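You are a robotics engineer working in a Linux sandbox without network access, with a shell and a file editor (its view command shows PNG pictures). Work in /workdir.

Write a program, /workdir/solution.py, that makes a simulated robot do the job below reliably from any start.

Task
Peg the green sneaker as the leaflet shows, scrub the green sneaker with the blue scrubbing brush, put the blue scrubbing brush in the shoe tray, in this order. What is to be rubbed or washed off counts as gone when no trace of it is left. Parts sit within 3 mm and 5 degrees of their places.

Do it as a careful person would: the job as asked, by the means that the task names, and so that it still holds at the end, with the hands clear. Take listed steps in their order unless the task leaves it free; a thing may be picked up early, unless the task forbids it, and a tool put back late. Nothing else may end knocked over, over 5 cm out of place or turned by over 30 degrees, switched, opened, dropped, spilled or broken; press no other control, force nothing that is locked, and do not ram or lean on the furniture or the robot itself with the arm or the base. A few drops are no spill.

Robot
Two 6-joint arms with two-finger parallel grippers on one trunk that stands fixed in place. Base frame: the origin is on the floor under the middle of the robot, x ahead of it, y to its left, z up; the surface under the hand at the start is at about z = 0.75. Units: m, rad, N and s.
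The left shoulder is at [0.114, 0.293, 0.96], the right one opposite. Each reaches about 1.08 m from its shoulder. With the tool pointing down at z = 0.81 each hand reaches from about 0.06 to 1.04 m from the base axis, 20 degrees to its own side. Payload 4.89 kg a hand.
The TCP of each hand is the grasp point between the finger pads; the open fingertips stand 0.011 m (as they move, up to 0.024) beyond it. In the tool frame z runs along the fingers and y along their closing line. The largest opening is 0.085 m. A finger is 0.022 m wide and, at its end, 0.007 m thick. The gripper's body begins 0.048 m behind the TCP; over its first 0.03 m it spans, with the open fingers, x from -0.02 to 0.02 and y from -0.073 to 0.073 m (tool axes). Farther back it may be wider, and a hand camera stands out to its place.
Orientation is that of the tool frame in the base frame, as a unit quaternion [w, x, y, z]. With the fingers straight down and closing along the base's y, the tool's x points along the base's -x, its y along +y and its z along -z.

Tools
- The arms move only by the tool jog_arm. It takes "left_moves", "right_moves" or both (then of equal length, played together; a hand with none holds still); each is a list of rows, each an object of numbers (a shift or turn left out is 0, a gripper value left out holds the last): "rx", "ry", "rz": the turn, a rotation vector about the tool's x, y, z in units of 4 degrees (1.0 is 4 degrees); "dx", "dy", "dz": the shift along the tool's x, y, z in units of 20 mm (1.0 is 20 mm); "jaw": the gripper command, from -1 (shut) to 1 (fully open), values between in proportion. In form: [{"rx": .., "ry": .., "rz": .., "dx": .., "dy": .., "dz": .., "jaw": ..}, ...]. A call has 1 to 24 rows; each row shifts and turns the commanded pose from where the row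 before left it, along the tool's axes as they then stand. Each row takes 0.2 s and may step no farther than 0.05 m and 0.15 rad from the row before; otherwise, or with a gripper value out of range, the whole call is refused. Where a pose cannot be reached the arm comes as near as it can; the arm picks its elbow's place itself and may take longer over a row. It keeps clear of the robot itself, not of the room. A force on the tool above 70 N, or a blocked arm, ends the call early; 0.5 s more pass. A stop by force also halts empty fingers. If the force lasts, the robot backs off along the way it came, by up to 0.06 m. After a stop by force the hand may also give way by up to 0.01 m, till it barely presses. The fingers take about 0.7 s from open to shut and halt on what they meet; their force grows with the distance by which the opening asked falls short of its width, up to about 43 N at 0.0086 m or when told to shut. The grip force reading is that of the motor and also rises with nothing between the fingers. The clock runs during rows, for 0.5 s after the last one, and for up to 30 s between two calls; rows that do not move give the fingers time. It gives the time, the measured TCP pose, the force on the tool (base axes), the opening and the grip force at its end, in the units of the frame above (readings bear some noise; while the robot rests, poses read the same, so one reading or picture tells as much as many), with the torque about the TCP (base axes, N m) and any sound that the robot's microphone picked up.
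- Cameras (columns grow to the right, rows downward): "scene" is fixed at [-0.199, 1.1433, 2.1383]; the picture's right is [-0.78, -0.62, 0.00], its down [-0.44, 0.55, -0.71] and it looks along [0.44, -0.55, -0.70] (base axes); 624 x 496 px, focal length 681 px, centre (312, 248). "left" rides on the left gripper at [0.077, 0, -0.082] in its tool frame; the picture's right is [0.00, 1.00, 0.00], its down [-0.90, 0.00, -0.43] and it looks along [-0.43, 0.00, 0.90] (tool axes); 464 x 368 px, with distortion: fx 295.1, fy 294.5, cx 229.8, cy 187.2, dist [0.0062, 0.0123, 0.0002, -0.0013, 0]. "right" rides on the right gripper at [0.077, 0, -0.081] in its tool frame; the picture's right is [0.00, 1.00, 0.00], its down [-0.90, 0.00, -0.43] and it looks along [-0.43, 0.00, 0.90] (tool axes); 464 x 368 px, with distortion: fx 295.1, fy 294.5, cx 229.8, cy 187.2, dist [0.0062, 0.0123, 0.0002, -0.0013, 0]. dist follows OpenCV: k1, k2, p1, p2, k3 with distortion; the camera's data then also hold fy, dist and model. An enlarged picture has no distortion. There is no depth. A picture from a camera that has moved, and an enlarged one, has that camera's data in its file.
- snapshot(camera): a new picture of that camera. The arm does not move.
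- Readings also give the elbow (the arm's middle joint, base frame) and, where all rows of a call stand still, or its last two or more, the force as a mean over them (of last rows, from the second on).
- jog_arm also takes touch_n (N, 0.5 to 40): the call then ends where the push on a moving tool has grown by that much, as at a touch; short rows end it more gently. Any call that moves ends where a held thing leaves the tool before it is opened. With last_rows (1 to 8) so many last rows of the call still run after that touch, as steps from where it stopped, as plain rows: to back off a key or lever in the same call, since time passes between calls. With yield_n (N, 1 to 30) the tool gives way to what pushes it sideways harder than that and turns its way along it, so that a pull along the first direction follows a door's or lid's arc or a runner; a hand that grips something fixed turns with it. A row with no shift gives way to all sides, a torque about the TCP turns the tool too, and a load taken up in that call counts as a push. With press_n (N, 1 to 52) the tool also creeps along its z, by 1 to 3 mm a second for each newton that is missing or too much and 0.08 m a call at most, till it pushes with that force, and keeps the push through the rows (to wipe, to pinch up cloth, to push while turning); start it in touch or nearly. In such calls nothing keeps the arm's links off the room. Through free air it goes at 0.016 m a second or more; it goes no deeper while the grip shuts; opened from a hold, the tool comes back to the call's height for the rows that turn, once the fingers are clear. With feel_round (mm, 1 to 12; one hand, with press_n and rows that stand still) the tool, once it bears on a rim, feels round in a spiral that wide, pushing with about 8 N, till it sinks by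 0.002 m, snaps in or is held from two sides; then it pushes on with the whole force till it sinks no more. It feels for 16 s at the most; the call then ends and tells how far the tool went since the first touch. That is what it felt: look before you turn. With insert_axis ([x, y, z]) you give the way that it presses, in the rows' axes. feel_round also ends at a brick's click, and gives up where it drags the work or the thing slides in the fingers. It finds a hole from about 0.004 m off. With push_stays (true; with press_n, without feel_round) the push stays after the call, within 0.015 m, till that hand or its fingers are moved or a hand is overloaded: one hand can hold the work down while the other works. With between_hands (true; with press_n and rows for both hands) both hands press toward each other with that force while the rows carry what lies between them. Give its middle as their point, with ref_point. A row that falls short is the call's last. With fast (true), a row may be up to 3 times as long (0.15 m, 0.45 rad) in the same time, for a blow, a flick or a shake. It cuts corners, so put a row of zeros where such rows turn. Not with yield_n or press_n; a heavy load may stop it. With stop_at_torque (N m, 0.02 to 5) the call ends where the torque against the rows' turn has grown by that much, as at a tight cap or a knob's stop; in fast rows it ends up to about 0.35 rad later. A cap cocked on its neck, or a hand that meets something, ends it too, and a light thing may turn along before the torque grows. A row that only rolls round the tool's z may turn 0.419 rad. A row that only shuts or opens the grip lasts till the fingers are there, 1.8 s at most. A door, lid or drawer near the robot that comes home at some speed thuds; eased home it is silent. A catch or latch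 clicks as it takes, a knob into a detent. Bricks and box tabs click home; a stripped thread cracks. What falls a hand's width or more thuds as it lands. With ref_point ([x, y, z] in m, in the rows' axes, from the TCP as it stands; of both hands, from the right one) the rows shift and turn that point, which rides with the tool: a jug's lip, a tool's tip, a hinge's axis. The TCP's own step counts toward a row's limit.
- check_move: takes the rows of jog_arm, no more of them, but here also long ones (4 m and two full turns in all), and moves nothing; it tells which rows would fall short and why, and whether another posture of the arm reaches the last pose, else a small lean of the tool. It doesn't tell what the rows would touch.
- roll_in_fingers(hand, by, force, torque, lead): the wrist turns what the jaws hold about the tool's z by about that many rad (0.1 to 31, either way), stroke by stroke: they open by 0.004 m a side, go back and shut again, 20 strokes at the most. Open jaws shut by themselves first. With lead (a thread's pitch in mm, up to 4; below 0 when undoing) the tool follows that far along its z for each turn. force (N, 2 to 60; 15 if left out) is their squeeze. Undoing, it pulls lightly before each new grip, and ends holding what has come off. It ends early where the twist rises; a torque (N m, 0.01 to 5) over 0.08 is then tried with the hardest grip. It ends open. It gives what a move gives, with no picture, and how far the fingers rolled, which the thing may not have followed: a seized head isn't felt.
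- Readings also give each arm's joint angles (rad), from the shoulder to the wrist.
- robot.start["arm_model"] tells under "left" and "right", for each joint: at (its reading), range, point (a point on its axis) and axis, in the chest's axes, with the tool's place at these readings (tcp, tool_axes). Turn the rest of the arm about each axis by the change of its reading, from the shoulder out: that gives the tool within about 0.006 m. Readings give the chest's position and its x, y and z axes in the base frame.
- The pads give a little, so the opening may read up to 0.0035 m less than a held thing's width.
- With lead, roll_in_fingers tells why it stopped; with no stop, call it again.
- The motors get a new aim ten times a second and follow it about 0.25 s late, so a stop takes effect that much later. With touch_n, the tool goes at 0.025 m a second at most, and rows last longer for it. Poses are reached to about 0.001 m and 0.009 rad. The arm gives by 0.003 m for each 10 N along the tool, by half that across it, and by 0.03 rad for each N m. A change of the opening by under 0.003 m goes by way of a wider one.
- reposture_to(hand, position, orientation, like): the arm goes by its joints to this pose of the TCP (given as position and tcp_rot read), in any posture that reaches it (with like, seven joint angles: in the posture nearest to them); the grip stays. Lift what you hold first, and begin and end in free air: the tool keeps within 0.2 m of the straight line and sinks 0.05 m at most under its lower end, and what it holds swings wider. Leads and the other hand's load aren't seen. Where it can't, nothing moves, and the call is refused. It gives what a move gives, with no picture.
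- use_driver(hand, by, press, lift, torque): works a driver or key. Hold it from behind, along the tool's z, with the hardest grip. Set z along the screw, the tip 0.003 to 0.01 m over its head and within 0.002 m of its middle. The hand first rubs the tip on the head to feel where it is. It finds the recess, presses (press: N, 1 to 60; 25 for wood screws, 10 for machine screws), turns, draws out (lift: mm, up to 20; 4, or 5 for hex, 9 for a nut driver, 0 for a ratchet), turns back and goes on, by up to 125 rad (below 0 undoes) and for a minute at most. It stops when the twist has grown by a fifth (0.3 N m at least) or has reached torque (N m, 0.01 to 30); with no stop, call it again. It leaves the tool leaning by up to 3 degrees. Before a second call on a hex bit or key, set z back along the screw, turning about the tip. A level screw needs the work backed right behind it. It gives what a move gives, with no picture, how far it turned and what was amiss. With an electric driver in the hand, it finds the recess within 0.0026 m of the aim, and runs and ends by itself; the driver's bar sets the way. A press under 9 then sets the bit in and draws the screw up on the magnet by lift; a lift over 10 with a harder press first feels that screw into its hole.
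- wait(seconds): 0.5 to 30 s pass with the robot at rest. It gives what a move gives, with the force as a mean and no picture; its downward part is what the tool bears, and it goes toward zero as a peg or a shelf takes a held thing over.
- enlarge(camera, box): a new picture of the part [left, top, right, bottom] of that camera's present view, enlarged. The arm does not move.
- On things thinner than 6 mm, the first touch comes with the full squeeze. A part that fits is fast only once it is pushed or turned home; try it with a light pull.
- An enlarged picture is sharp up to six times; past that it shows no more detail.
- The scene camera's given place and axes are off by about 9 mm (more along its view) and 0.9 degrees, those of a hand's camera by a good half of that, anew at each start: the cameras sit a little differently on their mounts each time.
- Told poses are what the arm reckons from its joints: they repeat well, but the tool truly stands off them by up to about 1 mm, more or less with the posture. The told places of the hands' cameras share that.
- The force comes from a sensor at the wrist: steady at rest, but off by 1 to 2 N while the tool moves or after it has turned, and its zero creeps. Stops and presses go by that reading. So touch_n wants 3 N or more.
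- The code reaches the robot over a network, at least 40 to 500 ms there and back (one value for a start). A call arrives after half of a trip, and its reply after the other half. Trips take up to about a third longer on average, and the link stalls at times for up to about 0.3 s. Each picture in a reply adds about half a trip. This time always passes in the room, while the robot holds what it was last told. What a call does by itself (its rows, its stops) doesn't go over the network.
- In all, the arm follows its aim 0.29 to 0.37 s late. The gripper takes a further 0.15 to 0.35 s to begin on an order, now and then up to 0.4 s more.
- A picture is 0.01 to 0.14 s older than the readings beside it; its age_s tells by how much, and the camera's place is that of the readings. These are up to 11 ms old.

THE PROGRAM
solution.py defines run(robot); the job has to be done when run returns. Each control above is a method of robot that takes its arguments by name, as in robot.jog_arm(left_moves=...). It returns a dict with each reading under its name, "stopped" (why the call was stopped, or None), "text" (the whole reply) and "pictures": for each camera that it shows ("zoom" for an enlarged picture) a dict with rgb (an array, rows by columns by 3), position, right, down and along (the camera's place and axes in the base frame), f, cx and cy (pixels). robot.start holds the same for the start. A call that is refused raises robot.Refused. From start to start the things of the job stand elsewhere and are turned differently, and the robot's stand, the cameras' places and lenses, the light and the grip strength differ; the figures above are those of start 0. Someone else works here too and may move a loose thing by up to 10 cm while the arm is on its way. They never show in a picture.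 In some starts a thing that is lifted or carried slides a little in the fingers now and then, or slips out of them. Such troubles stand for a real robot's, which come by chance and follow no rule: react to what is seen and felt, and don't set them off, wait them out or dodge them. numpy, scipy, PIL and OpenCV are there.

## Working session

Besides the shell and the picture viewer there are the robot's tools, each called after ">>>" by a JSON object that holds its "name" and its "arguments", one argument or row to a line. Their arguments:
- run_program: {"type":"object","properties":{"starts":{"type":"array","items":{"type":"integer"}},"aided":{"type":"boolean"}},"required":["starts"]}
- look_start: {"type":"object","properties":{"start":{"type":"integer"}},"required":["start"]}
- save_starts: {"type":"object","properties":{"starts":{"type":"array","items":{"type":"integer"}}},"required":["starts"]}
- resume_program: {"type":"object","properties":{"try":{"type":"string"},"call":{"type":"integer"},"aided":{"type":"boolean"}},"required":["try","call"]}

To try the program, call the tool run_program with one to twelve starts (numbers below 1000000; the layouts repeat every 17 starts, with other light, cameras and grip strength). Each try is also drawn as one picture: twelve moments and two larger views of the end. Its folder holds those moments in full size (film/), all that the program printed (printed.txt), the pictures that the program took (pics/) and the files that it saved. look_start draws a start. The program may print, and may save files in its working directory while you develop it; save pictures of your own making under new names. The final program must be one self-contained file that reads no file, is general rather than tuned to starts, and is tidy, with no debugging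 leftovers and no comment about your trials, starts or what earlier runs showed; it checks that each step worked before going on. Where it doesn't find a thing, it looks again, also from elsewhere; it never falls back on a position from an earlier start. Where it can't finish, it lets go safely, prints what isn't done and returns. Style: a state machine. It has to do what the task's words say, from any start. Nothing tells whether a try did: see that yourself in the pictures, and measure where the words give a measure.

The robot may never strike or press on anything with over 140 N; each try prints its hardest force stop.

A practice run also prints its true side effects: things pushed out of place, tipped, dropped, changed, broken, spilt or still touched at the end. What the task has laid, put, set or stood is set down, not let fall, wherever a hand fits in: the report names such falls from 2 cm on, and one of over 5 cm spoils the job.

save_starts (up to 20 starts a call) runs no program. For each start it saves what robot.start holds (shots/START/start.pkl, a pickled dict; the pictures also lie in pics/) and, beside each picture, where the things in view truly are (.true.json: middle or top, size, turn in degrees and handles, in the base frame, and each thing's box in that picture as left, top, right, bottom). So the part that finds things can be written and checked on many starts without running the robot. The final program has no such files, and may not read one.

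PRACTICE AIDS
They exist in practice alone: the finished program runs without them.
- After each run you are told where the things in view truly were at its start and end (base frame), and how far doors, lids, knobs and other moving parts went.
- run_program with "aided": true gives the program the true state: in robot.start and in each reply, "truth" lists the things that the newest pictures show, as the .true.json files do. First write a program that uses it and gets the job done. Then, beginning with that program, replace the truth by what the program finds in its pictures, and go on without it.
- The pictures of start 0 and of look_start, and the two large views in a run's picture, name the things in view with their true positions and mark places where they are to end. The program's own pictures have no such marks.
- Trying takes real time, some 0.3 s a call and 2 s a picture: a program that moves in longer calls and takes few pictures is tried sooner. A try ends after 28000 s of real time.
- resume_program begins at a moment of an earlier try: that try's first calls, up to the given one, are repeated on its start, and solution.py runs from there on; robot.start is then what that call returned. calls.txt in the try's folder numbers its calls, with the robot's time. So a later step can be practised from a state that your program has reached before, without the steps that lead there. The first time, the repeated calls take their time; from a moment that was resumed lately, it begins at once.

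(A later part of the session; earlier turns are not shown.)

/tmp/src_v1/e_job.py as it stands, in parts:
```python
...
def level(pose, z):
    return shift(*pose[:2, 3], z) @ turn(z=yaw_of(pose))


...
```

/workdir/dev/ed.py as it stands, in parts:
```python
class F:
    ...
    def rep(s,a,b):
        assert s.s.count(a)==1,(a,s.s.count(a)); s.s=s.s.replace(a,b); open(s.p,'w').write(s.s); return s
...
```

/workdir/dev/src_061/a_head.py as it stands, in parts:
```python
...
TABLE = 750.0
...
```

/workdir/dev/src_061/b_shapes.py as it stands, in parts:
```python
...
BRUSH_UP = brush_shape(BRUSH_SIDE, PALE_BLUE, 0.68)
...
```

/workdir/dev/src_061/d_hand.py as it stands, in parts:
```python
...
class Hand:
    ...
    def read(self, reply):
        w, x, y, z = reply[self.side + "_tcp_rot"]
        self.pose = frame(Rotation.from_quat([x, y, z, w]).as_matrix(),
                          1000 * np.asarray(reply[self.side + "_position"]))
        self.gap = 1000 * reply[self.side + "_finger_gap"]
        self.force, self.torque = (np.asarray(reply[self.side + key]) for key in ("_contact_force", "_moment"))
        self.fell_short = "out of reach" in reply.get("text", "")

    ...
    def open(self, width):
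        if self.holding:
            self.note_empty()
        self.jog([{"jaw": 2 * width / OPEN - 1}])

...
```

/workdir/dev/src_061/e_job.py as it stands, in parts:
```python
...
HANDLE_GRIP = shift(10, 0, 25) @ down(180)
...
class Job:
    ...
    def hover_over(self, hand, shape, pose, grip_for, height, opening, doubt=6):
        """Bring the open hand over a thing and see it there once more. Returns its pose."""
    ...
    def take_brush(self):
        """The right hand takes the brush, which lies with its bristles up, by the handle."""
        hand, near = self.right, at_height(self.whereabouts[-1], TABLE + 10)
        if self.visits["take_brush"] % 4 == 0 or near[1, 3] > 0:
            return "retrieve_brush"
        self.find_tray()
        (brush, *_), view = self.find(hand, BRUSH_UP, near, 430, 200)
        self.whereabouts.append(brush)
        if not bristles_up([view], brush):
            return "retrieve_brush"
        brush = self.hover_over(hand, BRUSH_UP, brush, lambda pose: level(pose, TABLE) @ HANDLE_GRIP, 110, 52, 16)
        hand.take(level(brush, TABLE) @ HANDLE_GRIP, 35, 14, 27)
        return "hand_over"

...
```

```bash
cd /workdir/dev; ./py <<'E'
exec(open('/workdir/dev/ed.py').read())
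f=F('e')
f.rep('''        brush = self.hover_over(hand, BRUSH_UP, brush, lambda pose: level(pose, TABLE) @ HANDLE_GRIP, 110, 52, 16)
''','''        shape = BRUSH_UP._replace(need=0.5) if self.setbacks["take_brush"] else BRUSH_UP
        brush = self.hover_over(hand, shape, brush, lambda pose: level(pose, TABLE) @ HANDLE_GRIP, 110, 52, 16)
''')
E
cat ed.py; grep -n "need=0.5) if" src/e_job.py; cat build.py; cat hook.py; cat chk.py
```

```text
class F:
    def __init__(s,name): import glob; s.p=glob.glob('/workdir/dev/src/%s_*.py'%name)[0]; s.s=open(s.p).read()
    def rep(s,a,b):
        assert s.s.count(a)==1,(a,s.s.count(a)); s.s=s.s.replace(a,b); open(s.p,'w').write(s.s); return s
    def between(s,a,b,new):
        i=s.s.index(a); j=s.s.index(b,i); s.s=s.s[:i]+new+s.s[j:]; open(s.p,'w').write(s.s); return s
486:        shape = BRUSH_UP._replace(need=0.5) if self.setbacks["take_brush"] else BRUSH_UP
"""build.py [final] [resume=run:call] [stop=state,..] [jump=state]"""
import sys,glob,re
src=''.join(open(f).read() for f in sorted(glob.glob('/workdir/dev/src/*.py')))
A=dict((a.split('=')+[''])[:2] for a in sys.argv[1:])
if 'final' not in A:
    if 'extra' in A: src+='\n'+open(A['extra']).read()
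    job=src[src.index('    # -------- states'):]
    states=[n for n in re.findall(r'    def (\w+)\(self\):',job) if re.search(r'"%s"'%n,src)]
    blob,call='',0
    if 'resume' in A:
        blob=[(int(x.split(':')[1]),open('/workdir/runs/%s/state%04d.pkl'%(x.split(':')[0],int(x.split(':')[1])),'rb').read().hex()) for x in A['resume'].split(',')]
    src+='\n_STATES=%r\n_RESUME=%r\n_CALL=%r\n_STOP=%r\n_JUMP=%r\n_DEFAULTS=%s\n'%(states,blob,call,[s for s in A.get('stop','').split(',') if s],A.get('jump'),A.get('defaults','{}'))+'_DROPS=%r\n_SEED=%s\n'%([(x.split(':')[0],*map(int,x.split(':')[1:])) for x in A.get('drops','').split(',') if x],A.get('seed',0))+open('/workdir/dev/hook.py').read()
    print(states)
open('/workdir/solution.py','w').write(src); compile(src,'solution.py','exec'); print(len(src.splitlines()),'lines')


# ======== development hook ========
import pickle, time, sys, traceback
_ZOOM=False
_LOG=open('log.txt','w',buffering=1); _S=dict(n=0,t=0,pic=0,truth=[]); _NAMES=('rest bar','holding peg','green sneaker','blue scrubbing brush','scrubbing cradle','shoe tray')
np.set_printoptions(precision=1,suppress=True,linewidth=200)
def _log(*a): print('%4d %6.1f'%(_S['n'],_S['t']),*a,file=_LOG)
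def _pp(P): return '(%.1f %.1f %.1f | yaw %.1f tilt %.1f)'%(*P[:3,3],yaw_of(P),tilt_of(P))
def _sn(shape):
    for k,v in globals().items():
        if isinstance(v,Shape) and v.lines is shape.lines and v.bodies is shape.bodies: return k
    return '?'
class _Robot:
    def __init__(s,r): s._r=r; s.start=r.start; s.Refused=r.Refused
    def __getattr__(s,name):
        f=getattr(s._r,name)
        def call(**kw):
            key=next((k for k in kw if k.endswith('_moves')),None)
            if name=='jog_arm' and _S.get('drop') is not None and len(kw)==1 and getattr(_S['job'],key[:-6]).holding and 'dx' in kw[key][0]:
                if _S['drop']<len(kw[key]):
                    H=getattr(_S['job'],key[:-6]); k=_S['drop']; _S['drop']=None; rows=[dict(x) for x in kw[key][:k+4]]; rows[k]['jaw']=min(1,2*(H.gap+16)/85-1)
                    _log('FORCED DROP'); call(**{key:rows}); return call(**{key:[{'jaw':-1.0}]})
                _S['drop']-=len(kw[key])
            r=f(**kw); _S['n']+=1; _S['t']=r.get('t',_S['t'])
            if name in('jog_arm','wait'):
                h='left' if 'left_moves' in kw else 'right'; rows=kw.get(h+'_moves',[]); o={k:(np.round(v,2).tolist() if isinstance(v,list) else v) for k,v in kw.items() if 'moves' not in k}
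                known={'stopped','text','t','pictures','truth','chest position','chest axes'}
                extra={k:v for k,v in r.items() if k not in known and not k.startswith(('left','right'))}
                _log('   jog',h[0],len(rows),o or '',rows[0].get('jaw','') if rows else '',np.array(r[h+'_position'])*1000,'F',r[h+'_contact_force'],'M',r[h+'_moment'],'gap',r[h+'_finger_gap'],r[h+'_grip_force'],(r['stopped'] or '')[11:].replace('hand): the force on the tool changed by as much as was asked','touch')[:70].split('; the comm')[0],{k:str(v)[:60] for k,v in extra.items() if 'row' not in str(v)} or '')
                if 'out of reach' in r['text']: i=r['text'].index('out of reach'); _log('   REACH',r['text'][max(0,i-80):i+260].replace('\n',' | '),r[h+'_joint angles'],r[h+'_elbow'])
            elif name=='check_move': _log('   check',r['text'][:60])
            else:
                t=r.get('truth',[]); t=t.get('things',t) if isinstance(t,dict) else t; _S['truth']=[x for x in t if x['name'] in _NAMES and 'centre' in x]
                p=dict(list(r['pictures'].values())[0]); p['rgb']=cv2.imencode('.png',p['rgb'])[1]; _S['last']=p
                if name=='enlarge': pickle.dump(dict(pic=p,truth=_S['truth'],corr=_S['corr'],mount=_S['mount'],gap=_S['gap']),open('z%04d.pkl'%_S['n'],'wb'))
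                _log('  ',name,'; '.join('%s %s %s/%s'%(x['name'].split()[-1],[round(1000*c) for c in x['centre']],x.get('yaw'),x.get('tilt')) for x in _S['truth']))
            return r
        return call
_look=Hand.look
def _look2(s,*a,**k):
    v=_look(s,*a,**k); _S.update(corr=s.correction,mount=s.mount,gap=s.gap)
    pickle.dump(dict(pic=_S['last'],truth=_S['truth'],corr=s.correction,mount=s.mount,gap=s.gap,side=s.side),open('v%04d.pkl'%_S['n'],'wb'))
    return v
Hand.look=_look2
_fit=fit; _S['quiet']=0
def fit(views,shape,start,*a,**k):
    p,q=_fit(views,shape,start,*a,**k)
    _S.setdefault('fits',[]).append((_S['n'],_sn(shape),start,p,q))
    if not _S['quiet'] or q>=0.5 and _S['quiet']==1: _log('     fit',_sn(shape),_pp(p),'q %.2f'%q,'d',untwist(inv(start)@p))
    return p,q
_da=detect_askew
def detect_askew(*a,**k):
    _S['quiet']=2; t=time.process_time(); r=_da(*a,**k); _S['quiet']=0; _log('     askew',len(r),'%.1fs'%(time.process_time()-t)); return r
_detect=detect
def detect(*a,**k):
    _S['quiet']=1; r=_detect(*a,**k); _S['quiet']=0; _log('     detect',_sn(a[1]),len(r)); return r
_ih=Job.in_hand
def _ih2(s,shape,*a,**k):
    _S['quiet']=2; n=len(_S.setdefault('fits',[])); g0=s.grip
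    try: res=_ih(s,shape,*a,**k)
    finally: _S['quiet']=0; q=max([f[4] for f in _S['fits'][n:]]+[0])
    _log('     in_hand',_sn(shape),_pp(s.left.pose@inv(s.grip)),'q %.2f of %d'%(q,len(_S['fits'])-n),'slid',untwist(g0@inv(s.grip)))
    return res
Job.in_hand=_ih2
_sl=suds_left
def suds_left(views,sn):
    r=_sl(views,sn); _log('     SUDS',{k:round(float(v),3) for k,v in r.items()},_pp(sn),'in cradle',untwist(inv(_S['job'].cradle)@sn)); return r
_bu=bristles_up
def bristles_up(*a):
    r=_bu(*a); _log('     bristles_up',r); return r
def _wrap(name):
    f=getattr(Job,name)
    def g(s):
        d={k:v for k,v in s.__dict__.items() if k not in('left','right','robot','troubles') and not callable(v)}
        for h in('left','right'): d[h]={k:v for k,v in getattr(s,h).__dict__.items() if k!='robot'}
        d['lanes']=[tuple(l) for l in d['lanes']]
        pickle.dump((name,d),open('state%04d.pkl'%_S['n'],'wb')); _log('STATE',name)
        pickle.dump(_S.get('fits',[]),open('fits.pkl','wb'))
        _S['job']=s; _S['drop']=None; _S['state']=name
        for st,vis,lo,hi in _DROPS:
            if st==name and s.visits[name]==vis: _S['drop']=int(_S['rng'].integers(lo,hi))
        try: return f(s)
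        except Setback as e: _log('SETBACK',e); raise
    setattr(Job,name,g)
for _n in _STATES: _wrap(_n)
def _final(job):
    H=job.left; sn=job.sneaker; _log('FINAL LOOK')
    for x,roll in((-80,12),(0,0),(85,-12)):
        T=sn@shift(x,-15,88); H.travel(H.viewpoint(T,215,yaw_of(sn)+90,-14,roll),within=np.inf); H.look_closely(T)
    H.park()
def run(robot):
    r=_Robot(robot); _S['rng']=np.random.default_rng(int(robot.start['pictures']['left']['rgb'].sum())+_SEED if robot.start.get('pictures') else _SEED)
    if _RESUME:
        _S['n'],(name,d)=min(((c,pickle.loads(bytes.fromhex(b))) for c,b in _RESUME),key=lambda e:sum(norm(e[1][1][h]['pose'][:3,3]-1000*np.array(robot.start[h+'_position'])) for h in('left','right')) if len(_RESUME)>1 and 'left_position' in robot.start else norm(e[1][1]['left']['pose']@e[1][1]['left']['mount']-camera_pose(robot.start['pictures']['left'])) if len(_RESUME)>1 else 0)
        job=Job.__new__(Job)
        for h in('left','right'):
            H=Hand.__new__(Hand); H.__dict__.update(d.pop(h)); H.robot=r; H.__dict__.setdefault('first_pose',H.home); H.home=dict(left=LEFT_HOME,right=RIGHT_HOME)[h]; d[h]=H
        r0=type('R',(),{})(); job.__dict__.update(d); 
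        job.visits[name]-=1; job.troubles=(Setback,r.Refused)
        for k,v in _DEFAULTS.items(): job.__dict__.setdefault(k,v)
        job.survey=lambda: _JUMP or name
    else: job=Job(r)
    for k in _STOP: setattr(job,k,lambda:'done')
    try:
        job.run()
        if _ZOOM and not job.undone: _final(job)
    except Exception: _log(traceback.format_exc()); raise
    finally: pickle.dump(_S.get('fits',[]),open('fits.pkl','wb')); _log('END')
import ast,builtins,sys,symtable,re
src=open('/workdir/solution.py').read(); tree=ast.parse(src)
top=symtable.symtable(src,'s','exec'); G={s.get_name() for s in top.get_symbols() if s.is_assigned() or s.is_imported() or s.is_namespace()}|set(dir(builtins))
used=set()
def walk(t):
    for s in t.get_symbols():
        if s.is_global() and s.is_referenced():
            used.add(s.get_name())
            if s.get_name() not in G: print('undefined',s.get_name(),'in',t.get_name())
        if t.get_type()=='function' and s.is_local() and not s.is_referenced() and s.get_name() not in('_','self','.0') and not any(s.get_name() in c.get_identifiers() for c in t.get_children()): print('unused local',s.get_name(),'in',t.get_name())
    for c in t.get_children(): walk(c)
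walk(top)
print('unused globals',sorted(n for n in G-set(dir(builtins))-used if not n.startswith('_')))
attrs={n.attr for n in ast.walk(tree) if isinstance(n,ast.Attribute) and isinstance(n.ctx,ast.Store)}|{n.name for n in ast.walk(tree) if isinstance(n,ast.FunctionDef)}
loads={n.attr for n in ast.walk(tree) if isinstance(n,ast.Attribute) and isinstance(n.ctx,ast.Load)}
for n in ast.walk(tree):
    if isinstance(n,ast.Attribute) and isinstance(n.value,ast.Name) and n.value.id in('self','hand','left','right','finder','view') and n.attr not in attrs: print('attr?',n.value.id,n.attr,n.lineno)
print('unused attrs',sorted(a for a in attrs-loads-used if '"%s"'%a not in src and not a.startswith('_')))
print('long',[i+1 for i,l in enumerate(src.split('# ======== dev')[0].splitlines()) if len(l)>120 and not l.startswith('_')])
```

```bash
cd /workdir/dev; python build.py final; python chk.py; cp /workdir/solution.py good_062.py; rm -rf src_062; cp -r src src_062
```

```text
1372 lines
unused local step in resample
unused local tint in dot_probes
unused local z in rim_lines
unused local x in rim_lines
unused local y in rim_lines
unused local height in brush_shape
unused local seen in find_edges
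unused local pose in errors
unused local peg in pin_contrast
unused local pin in pin_contrast
unused local beside in pin_contrast
unused local x in genexpr
unused local blueness in suds_left
unused local line in blueness
unused local peg in grips_across
unused local peg in grips_endwise
unused local pose in lambda
unused local wanted in find
unused local need in likeliest
unused local body in obstacles
unused local step in mark_done
unused globals ['dot_probes', 'run']
unused attrs ['blueness', 'dot_probes', 'errors', 'grip_for', 'layer', 'likeliest', 'misses', 'moved']
long []
```

>>> {"name": "run_program", "arguments": {
  "starts": [147,148,149,150,151,152,153,154,155,156,157,158]
}}

```text
start 147: the program ran to its end; ended at 509 s after 307 calls; force stops 0; side effects: none; picture: runs/062_start147/film.png
truly, at the start (base frame, m): scrubbing cradle middle [0.588, 0.075, 0.779], turned -90.0 degrees; rest bar middle [0.769, 0.173, 0.763], turned -3.0 degrees; rest bar middle [0.823, 0.17, 0.763], turned -3.0 degrees; holding peg middle [0.878, 0.231, 0.802], turned -93.0 degrees; holding peg middle [0.875, 0.167, 0.802], turned -93.0 degrees; holding peg middle [0.871, 0.102, 0.802], turned -93.0 degrees; green sneaker middle [0.652, 0.401, 0.804], turned 180.0 degrees; blue scrubbing brush middle [0.594, -0.424, 0.765], turned -86.0 degrees; new stud middle [0.632, 0.573, 0.776], turned -90.0 degrees; worn stud middle [0.643, 0.763, 0.91], turned -90.0 degrees; worn stud middle [0.593, 0.763, 0.91], turned -90.0 degrees; new stud middle [0.578, 0.573, 0.776], turned -90.0 degrees; shoe tray middle [0.651, 0.402, 0.756], turned 90.0 degrees; new stud middle [0.632, 0.627, 0.776], turned -90.0 degrees; new stud middle [0.578, 0.627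, 0.776], turned -90.0 degrees; stud block middle [0.605, 0.6, 0.759], turned -90.0 degrees
truly, at the end (base frame, m): scrubbing cradle middle [0.588, 0.075, 0.779], turned -90.0 degrees; rest bar middle [0.588, 0.024, 0.763], turned 90.0 degrees; rest bar middle [0.588, 0.175, 0.763], turned 90.0 degrees; holding peg middle [0.633, 0.07, 0.801], turned 41.0 degrees; holding peg middle [0.533, -0.089, 0.8], turned 7.0 degrees; holding peg middle [0.566, 0.238, 0.8], turned -169.0 degrees; green sneaker middle [0.585, 0.074, 0.822], turned -91.0 degrees; blue scrubbing brush middle [0.65, 0.4, 0.767], turned 180.0 degrees; shoe tray top [0.653, 0.4, 0.754], turned 90.0 degrees; new stud middle [0.632, 0.573, 0.776], turned -90.0 degrees; worn stud middle [0.643, 0.763, 0.91], turned -90.0 degrees; worn stud middle [0.593, 0.763, 0.91], turned -90.0 degrees; new stud middle [0.578, 0.573, 0.776], turned -90.0 degrees; shoe tray middle [0.653, 0.4, 0.756], turned 90.0 degrees; new stud middle [0.632, 0.627, 0.776], turned -90.0 degrees; new stud middle [0.578, 0.627, 0.776], turned -90.0 degrees
truly, parts that move: soap pump slides from 0 (shut) to 10 (open) mm: -0 at the start, -0 to -0 on the way, -0 at the end; white cleaner spray button slides from 0 (shut) to 4 (open) mm: -0 at the start, -0 to -0 on the way, -0 at the end
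The job is done.

start 148: the program ran to its end; ended at 504 s after 294 calls; force stops 0; side effects: none; picture: runs/062_start148/film.png
truly, at the start (base frame, m): scrubbing cradle middle [0.557, 0.119, 0.779], turned -88.0 degrees; rest bar middle [0.731, 0.22, 0.763], turned 0.0 degrees; rest bar middle [0.785, 0.22, 0.763], turned 0.0 degrees; holding peg middle [0.837, 0.285, 0.802], turned -90.0 degrees; holding peg middle [0.837, 0.22, 0.802], turned -90.0 degrees; holding peg middle [0.837, 0.155, 0.802], turned -90.0 degrees; green sneaker middle [0.604, 0.448, 0.804], turned 2.0 degrees; blue scrubbing brush middle [0.537, -0.401, 0.765], turned -108.0 degrees; new stud middle [0.528, 0.623, 0.776], turned -90.0 degrees; shoe tray middle [0.604, 0.447, 0.756], turned -88.0 degrees; new stud middle [0.582, 0.623, 0.776], turned -90.0 degrees; new stud middle [0.528, 0.677, 0.776], turned -90.0 degrees; stud block middle [0.555, 0.65, 0.759], turned -90.0 degrees; worn stud middle [0.543, 0.813, 0.91], turned -90.0 degrees; new stud middle [0.582, 0.677, 0.776], turned -90.0 degrees; worn stud middle [0.593, 0.813, 0.91], turned -90.0 degrees
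truly, at the end (base frame, m): scrubbing cradle middle [0.557, 0.119, 0.779], turned -88.0 degrees; rest bar middle [0.559, 0.068, 0.763], turned 92.0 degrees; rest bar middle [0.554, 0.219, 0.763], turned 92.0 degrees; holding peg middle [0.602, 0.117, 0.801], turned 43.0 degrees; holding peg middle [0.507, -0.046, 0.8], turned 10.0 degrees; holding peg middle [0.529, 0.282, 0.8], turned -167.0 degrees; green sneaker middle [0.554, 0.12, 0.822], turned -89.0 degrees; blue scrubbing brush middle [0.589, 0.447, 0.767], turned -178.0 degrees; shoe tray top [0.603, 0.449, 0.754], turned -88.0 degrees; new stud middle [0.528, 0.623, 0.776], turned -90.0 degrees; shoe tray middle [0.603, 0.449, 0.756], turned -88.0 degrees; new stud middle [0.582, 0.623, 0.776], turned -90.0 degrees; new stud middle [0.528, 0.677, 0.776], turned -90.0 degrees; stud block middle [0.555, 0.65, 0.759], turned -90.0 degrees; worn stud middle [0.543, 0.813, 0.91], turned -90.0 degrees; new stud middle [0.582, 0.677, 0.776], turned -90.0 degrees
truly, parts that move: soap pump slides from 0 (shut) to 10 (open) mm: -0 at the start, -0 to -0 on the way, -0 at the end; white cleaner spray button slides from 0 (shut) to 4 (open) mm: -0 at the start, -0 to -0 on the way, -0 at the end
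The job is done.

start 149: the program ran to its end; ended at 536 s after 290 calls; force stops 0; side effects: none; picture: runs/062_start149/film.png
truly, at the start (base frame, m): scrubbing cradle middle [0.615, 0.015, 0.779], turned -90.0 degrees; rest bar middle [0.777, 0.12, 0.763], turned -3.0 degrees; rest bar middle [0.831, 0.118, 0.763], turned -3.0 degrees; holding peg middle [0.886, 0.181, 0.802], turned -93.0 degrees; holding peg middle [0.883, 0.116, 0.802], turned -93.0 degrees; holding peg middle [0.88, 0.051, 0.802], turned -93.0 degrees; green sneaker middle [0.652, 0.368, 0.804], turned 1.0 degrees; blue scrubbing brush middle [0.573, -0.48, 0.765], turned -109.0 degrees; shoe tray middle [0.653, 0.367, 0.756], turned -89.0 degrees; new stud middle [0.578, 0.523, 0.776], turned -90.0 degrees; new stud middle [0.632, 0.523, 0.776], turned -90.0 degrees; new stud middle [0.578, 0.577, 0.776], turned -90.0 degrees; stud block middle [0.605, 0.55, 0.759], turned -90.0 degrees; new stud middle [0.632, 0.577, 0.776], turned -90.0 degrees; worn stud middle [0.593, 0.713, 0.91], turned -90.0 degrees; worn stud middle [0.643, 0.713, 0.91], turned -90.0 degrees
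truly, at the end (base frame, m): scrubbing cradle middle [0.615, 0.015, 0.779], turned -90.0 degrees; rest bar middle [0.614, -0.036, 0.763], turned 90.0 degrees; rest bar middle [0.614, 0.115, 0.763], turned 90.0 degrees; holding peg middle [0.66, 0.011, 0.801], turned 46.0 degrees; holding peg middle [0.56, -0.149, 0.8], turned 11.0 degrees; holding peg middle [0.592, 0.178, 0.8], turned -165.0 degrees; green sneaker middle [0.612, 0.016, 0.822], turned -91.0 degrees; blue scrubbing brush middle [0.643, 0.366, 0.767], turned -179.0 degrees; shoe tray top [0.652, 0.369, 0.754], turned -89.0 degrees; shoe tray middle [0.652, 0.369, 0.756], turned -89.0 degrees; new stud middle [0.578, 0.523, 0.776], turned -90.0 degrees; new stud middle [0.632, 0.523, 0.776], turned -90.0 degrees; new stud middle [0.578, 0.577, 0.776], turned -90.0 degrees; stud block middle [0.605, 0.55, 0.759], turned -90.0 degrees; new stud middle [0.632, 0.577, 0.776], turned -90.0 degrees; worn stud middle [0.593, 0.713, 0.91], turned -90.0 degrees
truly, parts that move: soap pump slides from 0 (shut) to 10 (open) mm: -0 at the start, -0 to -0 on the way, -0 at the end; white cleaner spray button slides from 0 (shut) to 4 (open) mm: -0 at the start, -0 to -0 on the way, -0 at the end
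The job is done.

start 150: the program ran to its end; ended at 209 s after 127 calls; force stops 0; side effects: none; picture: runs/062_start150/film.png
truly, at the start (base frame, m): scrubbing cradle middle [0.592, 0.016, 0.779], turned -90.0 degrees; rest bar middle [0.754, 0.12, 0.763], turned -1.0 degrees; rest bar middle [0.808, 0.12, 0.763], turned -1.0 degrees; holding peg middle [0.86, 0.184, 0.802], turned -91.0 degrees; holding peg middle [0.86, 0.119, 0.802], turned -91.0 degrees; holding peg middle [0.859, 0.054, 0.802], turned -91.0 degrees; green sneaker middle [0.655, 0.354, 0.804], turned -2.0 degrees; blue scrubbing brush middle [0.589, -0.503, 0.765], turned -111.0 degrees; worn stud middle [0.593, 0.713, 0.91], turned -90.0 degrees; worn stud middle [0.643, 0.713, 0.91], turned -90.0 degrees; worn stud middle [0.592, 0.769, 0.91], turned -90.0 degrees; worn stud middle [0.648, 0.769, 0.91], turned -90.0 degrees; new stud middle [0.578, 0.523, 0.776], turned -90.0 degrees; new stud middle [0.578, 0.577, 0.776], turned -90.0 degrees; new stud middle [0.632, 0.523, 0.776], turned -90.0 degrees; new stud middle [0.632, 0.577, 0.776], turned -90.0 degrees
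truly, at the end (base frame, m): scrubbing cradle middle [0.592, 0.016, 0.779], turned -90.0 degrees; rest bar middle [0.724, 0.122, 0.761], turned -1.0 degrees; rest bar middle [0.766, 0.121, 0.763], turned -1.0 degrees; holding peg middle [0.86, 0.184, 0.802], turned -91.0 degrees; holding peg middle [0.859, 0.119, 0.802], turned -91.0 degrees; holding peg middle [0.858, 0.054, 0.802], turned -91.0 degrees; green sneaker middle [0.655, 0.354, 0.804], turned -2.0 degrees; blue scrubbing brush middle [0.589, -0.503, 0.765], turned -111.0 degrees; worn stud middle [0.593, 0.713, 0.91], turned -90.0 degrees; new stud middle [0.578, 0.577, 0.776], turned -90.0 degrees; stud block middle [0.605, 0.55, 0.759], turned -90.0 degrees; rugby boot middle [0.62, 0.792, 0.859], turned -90.0 degrees; shoe tray middle [0.655, 0.354, 0.756], turned -92.0 degrees; iron boot jack middle [0.62, 0.81, 0.82], turned -90.0 degrees
truly, parts that move: soap pump slides from 0 (shut) to 10 (open) mm: -0 at the start, -0 to -0 on the way, -0 at the end; white cleaner spray button slides from 0 (shut) to 4 (open) mm: -0 at the start, -0 to -0 on the way, -0 at the end
Setback in take_bar: the left hand met something on its way down
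Setback in take_bar: the left hand met something on its way down
Setback in take_bar: the left hand met something on its way down
Setback in take_bar: the left hand met something on its way down
Setback in take_bar: the left hand met something on its way down
Setback in take_bar: the left hand met something on its way down
Setback in take_bar: the left hand met something on its way down
Not done: pegging the sneaker; scrubbing the sneaker; putting the brush in the tray

start 151: the program ran to its end; ended at 486 s after 290 calls; force stops 0; side effects: none; picture: runs/062_start151/film.png
truly, at the start (base frame, m): scrubbing cradle middle [0.665, 0.165, 0.779], turned -90.0 degrees; rest bar middle [0.83, 0.272, 0.763], turned -2.0 degrees; rest bar middle [0.884, 0.27, 0.763], turned -2.0 degrees; holding peg middle [0.938, 0.333, 0.802], turned -92.0 degrees; holding peg middle [0.936, 0.268, 0.802], turned -92.0 degrees; holding peg middle [0.933, 0.203, 0.802], turned -92.0 degrees; green sneaker middle [0.71, 0.504, 0.804], turned 0.0 degrees; blue scrubbing brush middle [0.569, -0.286, 0.765], turned 91.0 degrees; new stud middle [0.628, 0.673, 0.776], turned -90.0 degrees; new stud middle [0.628, 0.727, 0.776], turned -90.0 degrees; new stud middle [0.682, 0.673, 0.776], turned -90.0 degrees; worn stud middle [0.643, 0.863, 0.91], turned -90.0 degrees; stud block middle [0.655, 0.7, 0.759], turned -90.0 degrees; shoe tray middle [0.711, 0.503, 0.756], turned -90.0 degrees; new stud middle [0.682, 0.727, 0.776], turned -90.0 degrees; worn stud middle [0.693, 0.863, 0.91], turned -90.0 degrees
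truly, at the end (base frame, m): scrubbing cradle middle [0.664, 0.165, 0.779], turned -90.0 degrees; rest bar middle [0.665, 0.114, 0.763], turned 90.0 degrees; rest bar middle [0.664, 0.265, 0.763], turned 90.0 degrees; holding peg middle [0.642, 0.328, 0.8], turned 174.0 degrees; holding peg middle [0.709, 0.161, 0.801], turned 40.0 degrees; holding peg middle [0.61, 0.001, 0.8], turned 4.0 degrees; green sneaker middle [0.663, 0.165, 0.822], turned -90.0 degrees; blue scrubbing brush middle [0.707, 0.503, 0.767], turned -179.0 degrees; shoe tray top [0.709, 0.505, 0.754], turned -90.0 degrees; new stud middle [0.628, 0.673, 0.776], turned -90.0 degrees; new stud middle [0.628, 0.727, 0.776], turned -90.0 degrees; worn stud middle [0.643, 0.863, 0.91], turned -90.0 degrees; new stud middle [0.682, 0.673, 0.776], turned -90.0 degrees; stud block middle [0.655, 0.7, 0.759], turned -90.0 degrees; shoe tray middle [0.709, 0.505, 0.756], turned -90.0 degrees; new stud middle [0.682, 0.727, 0.776], turned -90.0 degrees
truly, parts that move: soap pump slides from 0 (shut) to 10 (open) mm: -0 at the start, -0 to -0 on the way, -0 at the end; white cleaner spray button slides from 0 (shut) to 4 (open) mm: -0 at the start, -0 to -0 on the way, -0 at the end
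The job is done.

start 152: the program ran to its end; ended at 504 s after 290 calls; force stops 0; side effects: none; picture: runs/062_start152/film.png
truly, at the start (base frame, m): scrubbing cradle middle [0.614, 0.117, 0.779], turned -90.0 degrees; rest bar middle [0.765, 0.22, 0.763], turned -1.0 degrees; rest bar middle [0.819, 0.219, 0.763], turned -1.0 degrees; holding peg middle [0.871, 0.284, 0.802], turned -91.0 degrees; holding peg middle [0.871, 0.219, 0.802], turned -91.0 degrees; holding peg middle [0.87, 0.154, 0.802], turned -91.0 degrees; green sneaker middle [0.653, 0.453, 0.804], turned -2.0 degrees; blue scrubbing brush middle [0.571, -0.398, 0.765], turned -109.0 degrees; new stud middle [0.578, 0.623, 0.776], turned -90.0 degrees; new stud middle [0.632, 0.623, 0.776], turned -90.0 degrees; shoe tray middle [0.653, 0.452, 0.756], turned -92.0 degrees; new stud middle [0.578, 0.677, 0.776], turned -90.0 degrees; stud block middle [0.605, 0.65, 0.759], turned -90.0 degrees; new stud middle [0.632, 0.677, 0.776], turned -90.0 degrees
truly, at the end (base frame, m): scrubbing cradle middle [0.614, 0.117, 0.779], turned -90.0 degrees; rest bar middle [0.613, 0.066, 0.763], turned 90.0 degrees; rest bar middle [0.614, 0.217, 0.763], turned 90.0 degrees; holding peg middle [0.659, 0.112, 0.801], turned 50.0 degrees; holding peg middle [0.558, -0.047, 0.8], turned 6.0 degrees; holding peg middle [0.592, 0.28, 0.8], turned -170.0 degrees; green sneaker middle [0.612, 0.117, 0.822], turned -91.0 degrees; blue scrubbing brush middle [0.648, 0.453, 0.767], turned 178.0 degrees; shoe tray top [0.652, 0.454, 0.754], turned -92.0 degrees; new stud middle [0.578, 0.623, 0.776], turned -90.0 degrees; new stud middle [0.632, 0.623, 0.776], turned -90.0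 degrees; shoe tray middle [0.652, 0.454, 0.756], turned -92.0 degrees; new stud middle [0.578, 0.677, 0.776], turned -90.0 degrees; stud block middle [0.605, 0.65, 0.759], turned -90.0 degrees; new stud middle [0.632, 0.677, 0.776], turned -90.0 degrees
truly, parts that move: soap pump slides from 0 (shut) to 10 (open) mm: -0 at the start, -0 to -0 on the way, -0 at the end; white cleaner spray button slides from 0 (shut) to 4 (open) mm: -0 at the start, -0 to -0 on the way, -0 at the end
The job is done.

start 153: the program ran to its end; ended at 500 s after 289 calls; force stops 0; side effects: none; picture: runs/062_start153/film.png
truly, at the start (base frame, m): scrubbing cradle middle [0.615, 0.115, 0.779], turned -90.0 degrees; rest bar middle [0.789, 0.208, 0.763], turned 5.0 degrees; rest bar middle [0.842, 0.213, 0.763], turned 5.0 degrees; holding peg middle [0.888, 0.283, 0.802], turned -85.0 degrees; holding peg middle [0.894, 0.218, 0.802], turned -85.0 degrees; holding peg middle [0.9, 0.153, 0.802], turned -85.0 degrees; green sneaker middle [0.66, 0.446, 0.804], turned 0.0 degrees; blue scrubbing brush middle [0.575, -0.393, 0.765], turned -106.0 degrees; worn stud middle [0.593, 0.813, 0.91], turned -90.0 degrees; new stud middle [0.578, 0.623, 0.776], turned -90.0 degrees
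truly, at the end (base frame, m): scrubbing cradle middle [0.615, 0.115, 0.779], turned -90.0 degrees; rest bar middle [0.615, 0.064, 0.763], turned 90.0 degrees; rest bar middle [0.615, 0.214, 0.763], turned 90.0 degrees; holding peg middle [0.66, 0.11, 0.801], turned 46.0 degrees; holding peg middle [0.56, -0.049, 0.8], turned 11.0 degrees; holding peg middle [0.593, 0.278, 0.8], turned -165.0 degrees; green sneaker middle [0.613, 0.115, 0.822], turned -91.0 degrees; blue scrubbing brush middle [0.644, 0.445, 0.767], turned -180.0 degrees; shoe tray top [0.659, 0.446, 0.754], turned -90.0 degrees; new stud middle [0.578, 0.623, 0.776], turned -90.0 degrees
truly, parts that move: soap pump slides from 0 (shut) to 10 (open) mm: -0 at the start, -0 to -0 on the way, -0 at the end; white cleaner spray button slides from 0 (shut) to 4 (open) mm: -0 at the start, -0 to -0 on the way, -0 at the end
The job is done.

start 154: the program ran to its end; ended at 503 s after 292 calls; force stops 0; side effects: none; picture: runs/062_start154/film.png
truly, at the start (base frame, m): scrubbing cradle middle [0.597, 0.117, 0.779], turned -90.0 degrees; rest bar middle [0.781, 0.22, 0.763], turned 0.0 degrees; rest bar middle [0.835, 0.22, 0.763], turned 0.0 degrees; holding peg middle [0.887, 0.285, 0.802], turned -90.0 degrees; holding peg middle [0.887, 0.22, 0.802], turned -90.0 degrees; holding peg middle [0.887, 0.155, 0.802], turned -90.0 degrees; green sneaker middle [0.652, 0.47, 0.804], turned 0.0 degrees; blue scrubbing brush middle [0.565, -0.399, 0.765], turned -123.0 degrees; new stud middle [0.578, 0.623, 0.776], turned -90.0 degrees; new stud middle [0.578, 0.677, 0.776], turned -90.0 degrees; new stud middle [0.632, 0.623, 0.776], turned -90.0 degrees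; stud block middle [0.605, 0.65, 0.759], turned -90.0 degrees; shoe tray middle [0.652, 0.469, 0.756], turned -90.0 degrees; new stud middle [0.632, 0.677, 0.776], turned -90.0 degrees
truly, at the end (base frame, m): scrubbing cradle middle [0.597, 0.117, 0.779], turned -90.0 degrees; rest bar middle [0.597, 0.066, 0.763], turned 90.0 degrees; rest bar middle [0.597, 0.217, 0.763], turned 91.0 degrees; holding peg middle [0.642, 0.113, 0.801], turned 41.0 degrees; holding peg middle [0.543, -0.047, 0.8], turned 11.0 degrees; holding peg middle [0.574, 0.28, 0.8], turned -170.0 degrees; green sneaker middle [0.595, 0.117, 0.822], turned -89.0 degrees; blue scrubbing brush middle [0.646, 0.472, 0.767], turned 180.0 degrees; shoe tray top [0.651, 0.472, 0.754], turned -89.0 degrees; new stud middle [0.578, 0.623, 0.776], turned -90.0 degrees; new stud middle [0.578, 0.677, 0.776], turned -90.0 degrees; new stud middle [0.632, 0.623, 0.776], turned -90.0 degrees; stud block middle [0.605, 0.65, 0.759], turned -90.0 degrees; shoe tray middle [0.651, 0.472, 0.756], turned -89.0 degrees; new stud middle [0.632, 0.677, 0.776], turned -90.0 degrees
truly, parts that move: soap pump slides from 0 (shut) to 10 (open) mm: -0 at the start, -0 to -0 on the way, -0 at the end; white cleaner spray button slides from 0 (shut) to 4 (open) mm: -0 at the start, -0 to -0 on the way, -0 at the end
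The job is done.

start 155: the program ran to its end; ended at 506 s after 295 calls; force stops 0; side effects: none; picture: runs/062_start155/film.png
truly, at the start (base frame, m): scrubbing cradle middle [0.656, -0.026, 0.779], turned -92.0 degrees; rest bar middle [0.831, 0.07, 0.763], turned 0.0 degrees; rest bar middle [0.885, 0.07, 0.763], turned 0.0 degrees; holding peg middle [0.937, 0.135, 0.802], turned -90.0 degrees; holding peg middle [0.937, 0.07, 0.802], turned -90.0 degrees; holding peg middle [0.937, 0.005, 0.802], turned -90.0 degrees; green sneaker middle [0.71, 0.296, 0.804], turned 0.0 degrees; blue scrubbing brush middle [0.609, -0.554, 0.765], turned -101.0 degrees; new stud middle [0.628, 0.473, 0.776], turned -90.0 degrees; shoe tray middle [0.71, 0.295, 0.756], turned -90.0 degrees
truly, at the end (base frame, m): scrubbing cradle middle [0.653, -0.024, 0.779], turned -91.0 degrees; rest bar middle [0.652, -0.075, 0.763], turned 89.0 degrees; rest bar middle [0.655, 0.075, 0.763], turned 89.0 degrees; holding peg middle [0.698, -0.03, 0.801], turned 50.0 degrees; holding peg middle [0.595, -0.187, 0.8], turned 14.0 degrees; holding peg middle [0.634, 0.139, 0.8], turned -164.0 degrees; green sneaker middle [0.651, -0.024, 0.822], turned -92.0 degrees; blue scrubbing brush middle [0.69, 0.295, 0.767], turned -180.0 degrees; shoe tray top [0.709, 0.297, 0.754], turned -90.0 degrees; shoe tray middle [0.709, 0.297, 0.756], turned -90.0 degrees; new stud middle [0.628, 0.473, 0.776], turned -90.0 degrees
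truly, parts that move: soap pump slides from 0 (shut) to 10 (open) mm: -0 at the start, -0 to -0 on the way, -0 at the end; white cleaner spray button slides from 0 (shut) to 4 (open) mm: -0 at the start, -0 to -0 on the way, -0 at the end
The job is done.

start 156: the program ran to its end; ended at 890 s after 483 calls; force stops 0; side effects: none; picture: runs/062_start156/film.png
truly, at the start (base frame, m): scrubbing cradle middle [0.66, 0.119, 0.779], turned -90.0 degrees; rest bar middle [0.831, 0.22, 0.763], turned 0.0 degrees; rest bar middle [0.885, 0.22, 0.763], turned 0.0 degrees; holding peg middle [0.937, 0.285, 0.802], turned -90.0 degrees; holding peg middle [0.937, 0.22, 0.802], turned -90.0 degrees; holding peg middle [0.937, 0.155, 0.802], turned -90.0 degrees; green sneaker middle [0.708, 0.464, 0.804], turned 2.0 degrees; blue scrubbing brush middle [0.565, -0.318, 0.765], turned 89.0 degrees; shoe tray top [0.709, 0.463, 0.754], turned -88.0 degrees; new stud middle [0.628, 0.623, 0.776], turned -90.0 degrees; new stud middle [0.682, 0.623, 0.776], turned -90.0 degrees; worn stud middle [0.643, 0.813, 0.91], turned -90.0 degrees; shoe tray middle [0.709, 0.463, 0.756], turned -88.0 degrees; worn stud middle [0.693, 0.813, 0.91], turned -90.0 degrees; new stud middle [0.628, 0.677, 0.776], turned -90.0 degrees; stud block middle [0.655, 0.65, 0.759], turned -90.0 degrees
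truly, at the end (base frame, m): scrubbing cradle middle [0.66, 0.119, 0.779], turned -90.0 degrees; rest bar middle [0.66, 0.068, 0.763], turned 89.0 degrees; rest bar middle [0.661, 0.218, 0.763], turned 90.0 degrees; holding peg middle [0.705, 0.114, 0.801], turned -59.0 degrees; holding peg middle [0.604, -0.045, 0.8], turned 5.0 degrees; holding peg middle [0.639, 0.281, 0.8], turned -171.0 degrees; green sneaker middle [0.658, 0.119, 0.822], turned -91.0 degrees; blue scrubbing brush middle [0.705, 0.464, 0.767], turned -177.0 degrees; shoe tray top [0.71, 0.467, 0.754], turned -87.0 degrees; new stud middle [0.628, 0.623, 0.776], turned -90.0 degrees; new stud middle [0.682, 0.623, 0.776], turned -90.0 degrees; worn stud middle [0.643, 0.813, 0.91], turned -90.0 degrees; shoe tray middle [0.71, 0.467, 0.756], turned -87.0 degrees; worn stud middle [0.693, 0.813, 0.91], turned -90.0 degrees; new stud middle [0.628, 0.677, 0.776], turned -90.0 degrees; stud block middle [0.655, 0.65, 0.759], turned -90.0 degrees
truly, parts that move: soap pump slides from 0 (shut) to 10 (open) mm: -0 at the start, -0 to -0 on the way, -0 at the end; white cleaner spray button slides from 0 (shut) to 4 (open) mm: -0 at the start, -0 to -0 on the way, -0 at the end
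Setback in set_peg: the left hand lost what it held
Setback in retrieve_peg: the left hand met something on its way down
Setback in retrieve_peg: the left hand met something on its way down
Setback in retrieve_peg: the left hand met something on its way down
Setback in retrieve_peg: the left hand met something on its way down
Setback in retrieve_peg: the left hand met something on its way down
Setback in retrieve_peg: the left hand met something on its way down
The job is done.

start 157: the program ran to its end; ended at 618 s after 293 calls; force stops 0; side effects: none; picture: runs/062_start157/film.png
truly, at the start (base frame, m): scrubbing cradle middle [0.565, 0.015, 0.779], turned -90.0 degrees; rest bar middle [0.729, 0.118, 0.763], turned 0.0 degrees; rest bar middle [0.783, 0.118, 0.763], turned 0.0 degrees; holding peg middle [0.835, 0.183, 0.802], turned -90.0 degrees; holding peg middle [0.835, 0.118, 0.802], turned -90.0 degrees; holding peg middle [0.836, 0.053, 0.802], turned -90.0 degrees; green sneaker middle [0.593, 0.353, 0.804], turned 2.0 degrees; blue scrubbing brush middle [0.523, -0.496, 0.765], turned -111.0 degrees; worn stud middle [0.543, 0.713, 0.91], turned -90.0 degrees; worn stud middle [0.593, 0.713, 0.91], turned -90.0 degrees; new stud middle [0.528, 0.523, 0.776], turned -90.0 degrees; worn stud middle [0.598, 0.769, 0.91], turned -90.0 degrees; new stud middle [0.582, 0.523, 0.776], turned -90.0 degrees; new stud middle [0.528, 0.577, 0.776], turned -90.0 degrees; new stud middle [0.582, 0.577, 0.776], turned -90.0 degrees; stud block middle [0.555, 0.55, 0.759], turned -90.0 degrees
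truly, at the end (base frame, m): scrubbing cradle middle [0.565, 0.015, 0.779], turned -90.0 degrees; rest bar middle [0.565, -0.036, 0.763], turned 90.0 degrees; rest bar middle [0.566, 0.115, 0.763], turned 90.0 degrees; holding peg middle [0.61, 0.01, 0.801], turned 49.0 degrees; holding peg middle [0.51, -0.149, 0.8], turned 14.0 degrees; holding peg middle [0.543, 0.178, 0.8], turned -162.0 degrees; green sneaker middle [0.563, 0.015, 0.822], turned -90.0 degrees; blue scrubbing brush middle [0.588, 0.352, 0.767], turned -178.0 degrees; shoe tray top [0.592, 0.354, 0.754], turned -88.0 degrees; new stud middle [0.528, 0.523, 0.776], turned -90.0 degrees; new stud middle [0.582, 0.523, 0.776], turned -90.0 degrees; new stud middle [0.582, 0.577, 0.776], turned -90.0 degrees; stud block middle [0.555, 0.55, 0.759], turned -90.0 degrees; shoe tray middle [0.592, 0.354, 0.756], turned -88.0 degrees
truly, parts that move: soap pump slides from 0 (shut) to 10 (open) mm: -0 at the start, -0 to -0 on the way, -0 at the end; white cleaner spray button slides from 0 (shut) to 4 (open) mm: -0 at the start, -0 to -0 on the way, -0 at the end
The job is done.

start 158: the program ran to its end; ended at 498 s after 291 calls; force stops 0; side effects: none; picture: runs/062_start158/film.png
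truly, at the start (base frame, m): scrubbing cradle middle [0.565, 0.015, 0.779], turned -90.0 degrees; rest bar middle [0.736, 0.116, 0.763], turned 4.0 degrees; rest bar middle [0.79, 0.12, 0.763], turned 4.0 degrees; holding peg middle [0.837, 0.188, 0.802], turned -86.0 degrees; holding peg middle [0.842, 0.123, 0.802], turned -86.0 degrees; holding peg middle [0.846, 0.059, 0.802], turned -86.0 degrees; green sneaker middle [0.61, 0.346, 0.804], turned 0.0 degrees; blue scrubbing brush middle [0.515, -0.5, 0.765], turned -109.0 degrees; worn stud middle [0.593, 0.713, 0.91], turned -90.0 degrees; new stud middle [0.582, 0.523, 0.776], turned -90.0 degrees; new stud middle [0.528, 0.523, 0.776], turned -90.0 degrees; new stud middle [0.582, 0.577, 0.776], turned -90.0 degrees; new stud middle [0.528, 0.577, 0.776], turned -90.0 degrees; stud block middle [0.555, 0.55, 0.759], turned -90.0 degrees; shoe tray middle [0.61, 0.345, 0.756], turned -90.0 degrees; rugby boot middle [0.569, 0.792, 0.859], turned -90.0 degrees
truly, at the end (base frame, m): scrubbing cradle middle [0.565, 0.015, 0.779], turned -90.0 degrees; rest bar middle [0.565, -0.036, 0.763], turned 90.0 degrees; rest bar middle [0.565, 0.114, 0.763], turned 90.0 degrees; holding peg middle [0.61, 0.011, 0.801], turned 52.0 degrees; holding peg middle [0.51, -0.149, 0.8], turned 17.0 degrees; holding peg middle [0.542, 0.178, 0.8], turned -158.0 degrees; green sneaker middle [0.562, 0.016, 0.822], turned -91.0 degrees; blue scrubbing brush middle [0.607, 0.344, 0.767], turned -180.0 degrees; shoe tray top [0.609, 0.346, 0.754], turned -90.0 degrees; worn stud middle [0.593, 0.713, 0.91], turned -90.0 degrees; new stud middle [0.582, 0.523, 0.776], turned -90.0 degrees; new stud middle [0.528, 0.523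, 0.776], turned -90.0 degrees; new stud middle [0.582, 0.577, 0.776], turned -90.0 degrees; new stud middle [0.528, 0.577, 0.776], turned -90.0 degrees; stud block middle [0.555, 0.55, 0.759], turned -90.0 degrees; shoe tray middle [0.609, 0.346, 0.756], turned -90.0 degrees
truly, parts that move: soap pump slides from 0 (shut) to 10 (open) mm: -0 at the start, -0 to -0 on the way, -0 at the end; white cleaner spray button slides from 0 (shut) to 4 (open) mm: -0 at the start, -0 to -0 on the way, -0 at the end
The job is done.
```

View /workdir/runs/062_start150/film.png

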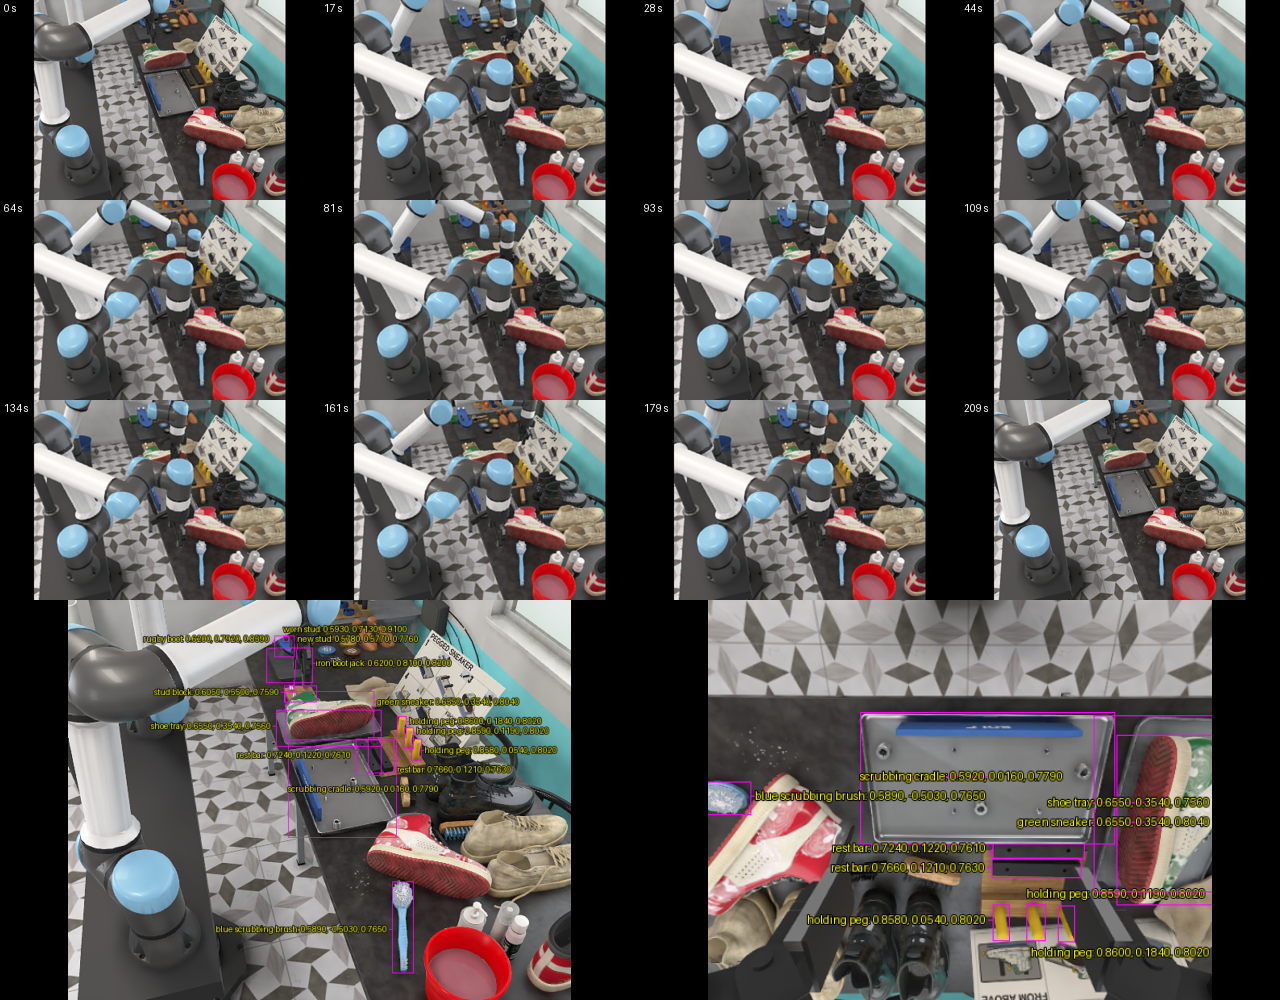

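```bash
cd /workdir/runs/062_start150; ls . pics | head -70; cut -c1-200 calls.txt | sed -n 1,75p
```

```text
.:
calls.txt
film
film.png
pics
printed.txt
solution.py

pics:
000_left.json
000_left.png
000_right.json
000_right.png
000_scene.json
000_scene.png
004_left.json
004_left.png
006_left.json
006_left.png
009_left.json
009_left.png
011_left.json
011_left.png
014_left.json
014_left.png
016_left.json
016_left.png
019_left.json
019_left.png
021_left.json
021_left.png
023_left.json
023_left.png
026_left.json
026_left.png
030_left.json
030_left.png
042_left.json
042_left.png
046_left.json
046_left.png
055_left.json
055_left.png
057_left.json
057_left.png
060_left.json
060_left.png
063_left.json
063_left.png
073_left.json
073_left.png
075_left.json
075_left.png
078_left.json
078_left.png
081_left.json
081_left.png
090_left.json
090_left.png
093_left.json
093_left.png
096_left.json
096_left.png
105_left.json
105_left.png
107_left.json
107_left.png
109_left.json
109_left.png
113_left.json
1 3.5 s jog_arm
2 5.1 s jog_arm
3 5.4 s snapshot
4 8.2 s jog_arm
5 8.4 s snapshot
6 11.2 s jog_arm
7 11.4 s snapshot
8 14.2 s jog_arm
9 14.4 s snapshot
10 17.0 s jog_arm
11 17.2 s snapshot
12 20.4 s jog_arm
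13 20.6 s snapshot
14 22.6 s jog_arm
15 22.8 s snapshot
16 25.5 s jog_arm
17 25.8 s snapshot
18 27.5 s jog_arm
19 27.7 s snapshot
20 30.5 s jog_arm
21 30.8 s snapshot
22 33.1 s jog_arm
23 36.8 s jog_arm
24 37.0 s snapshot
25 38.4 s jog_arm
26 40.9 s jog_arm
27 42.3 s jog_arm
28 44.4 s jog_arm
29 45.8 s jog_arm
30 47.2 s jog_arm
31 48.9 s jog_arm
32 52.8 s jog_arm
33 53.1 s snapshot
34 55.5 s jog_arm
35 59.3 s jog_arm
36 59.6 s snapshot
37 61.0 s jog_arm
38 63.5 s jog_arm
39 64.5 s jog_arm
40 65.5 s jog_arm
41 67.0 s jog_arm
42 70.8 s jog_arm
43 71.0 s snapshot
44 73.8 s jog_arm
45 74.1 s snapshot
46 76.3 s jog_arm
47 76.6 s snapshot
48 78.1 s jog_arm
49 81.2 s jog_arm
50 81.4 s snapshot
51 82.8 s jog_arm
52 85.4 s jog_arm
53 86.4 s jog_arm
54 87.5 s jog_arm
55 88.9 s jog_arm
56 92.7 s jog_arm
57 93.0 s snapshot
58 95.7 s jog_arm
59 95.9 s snapshot
60 98.0 s jog_arm
61 98.2 s snapshot
62 99.9 s jog_arm
63 102.9 s jog_arm
64 103.2 s snapshot
65 104.5 s jog_arm
66 106.9 s jog_arm
67 108.0 s jog_arm
68 109.0 s jog_arm
69 110.4 s jog_arm
70 114.2 s jog_arm
71 114.5 s snapshot
72 117.1 s jog_arm
73 117.4 s snapshot
74 119.0 s jog_arm
75 122.8 s jog_arm
```

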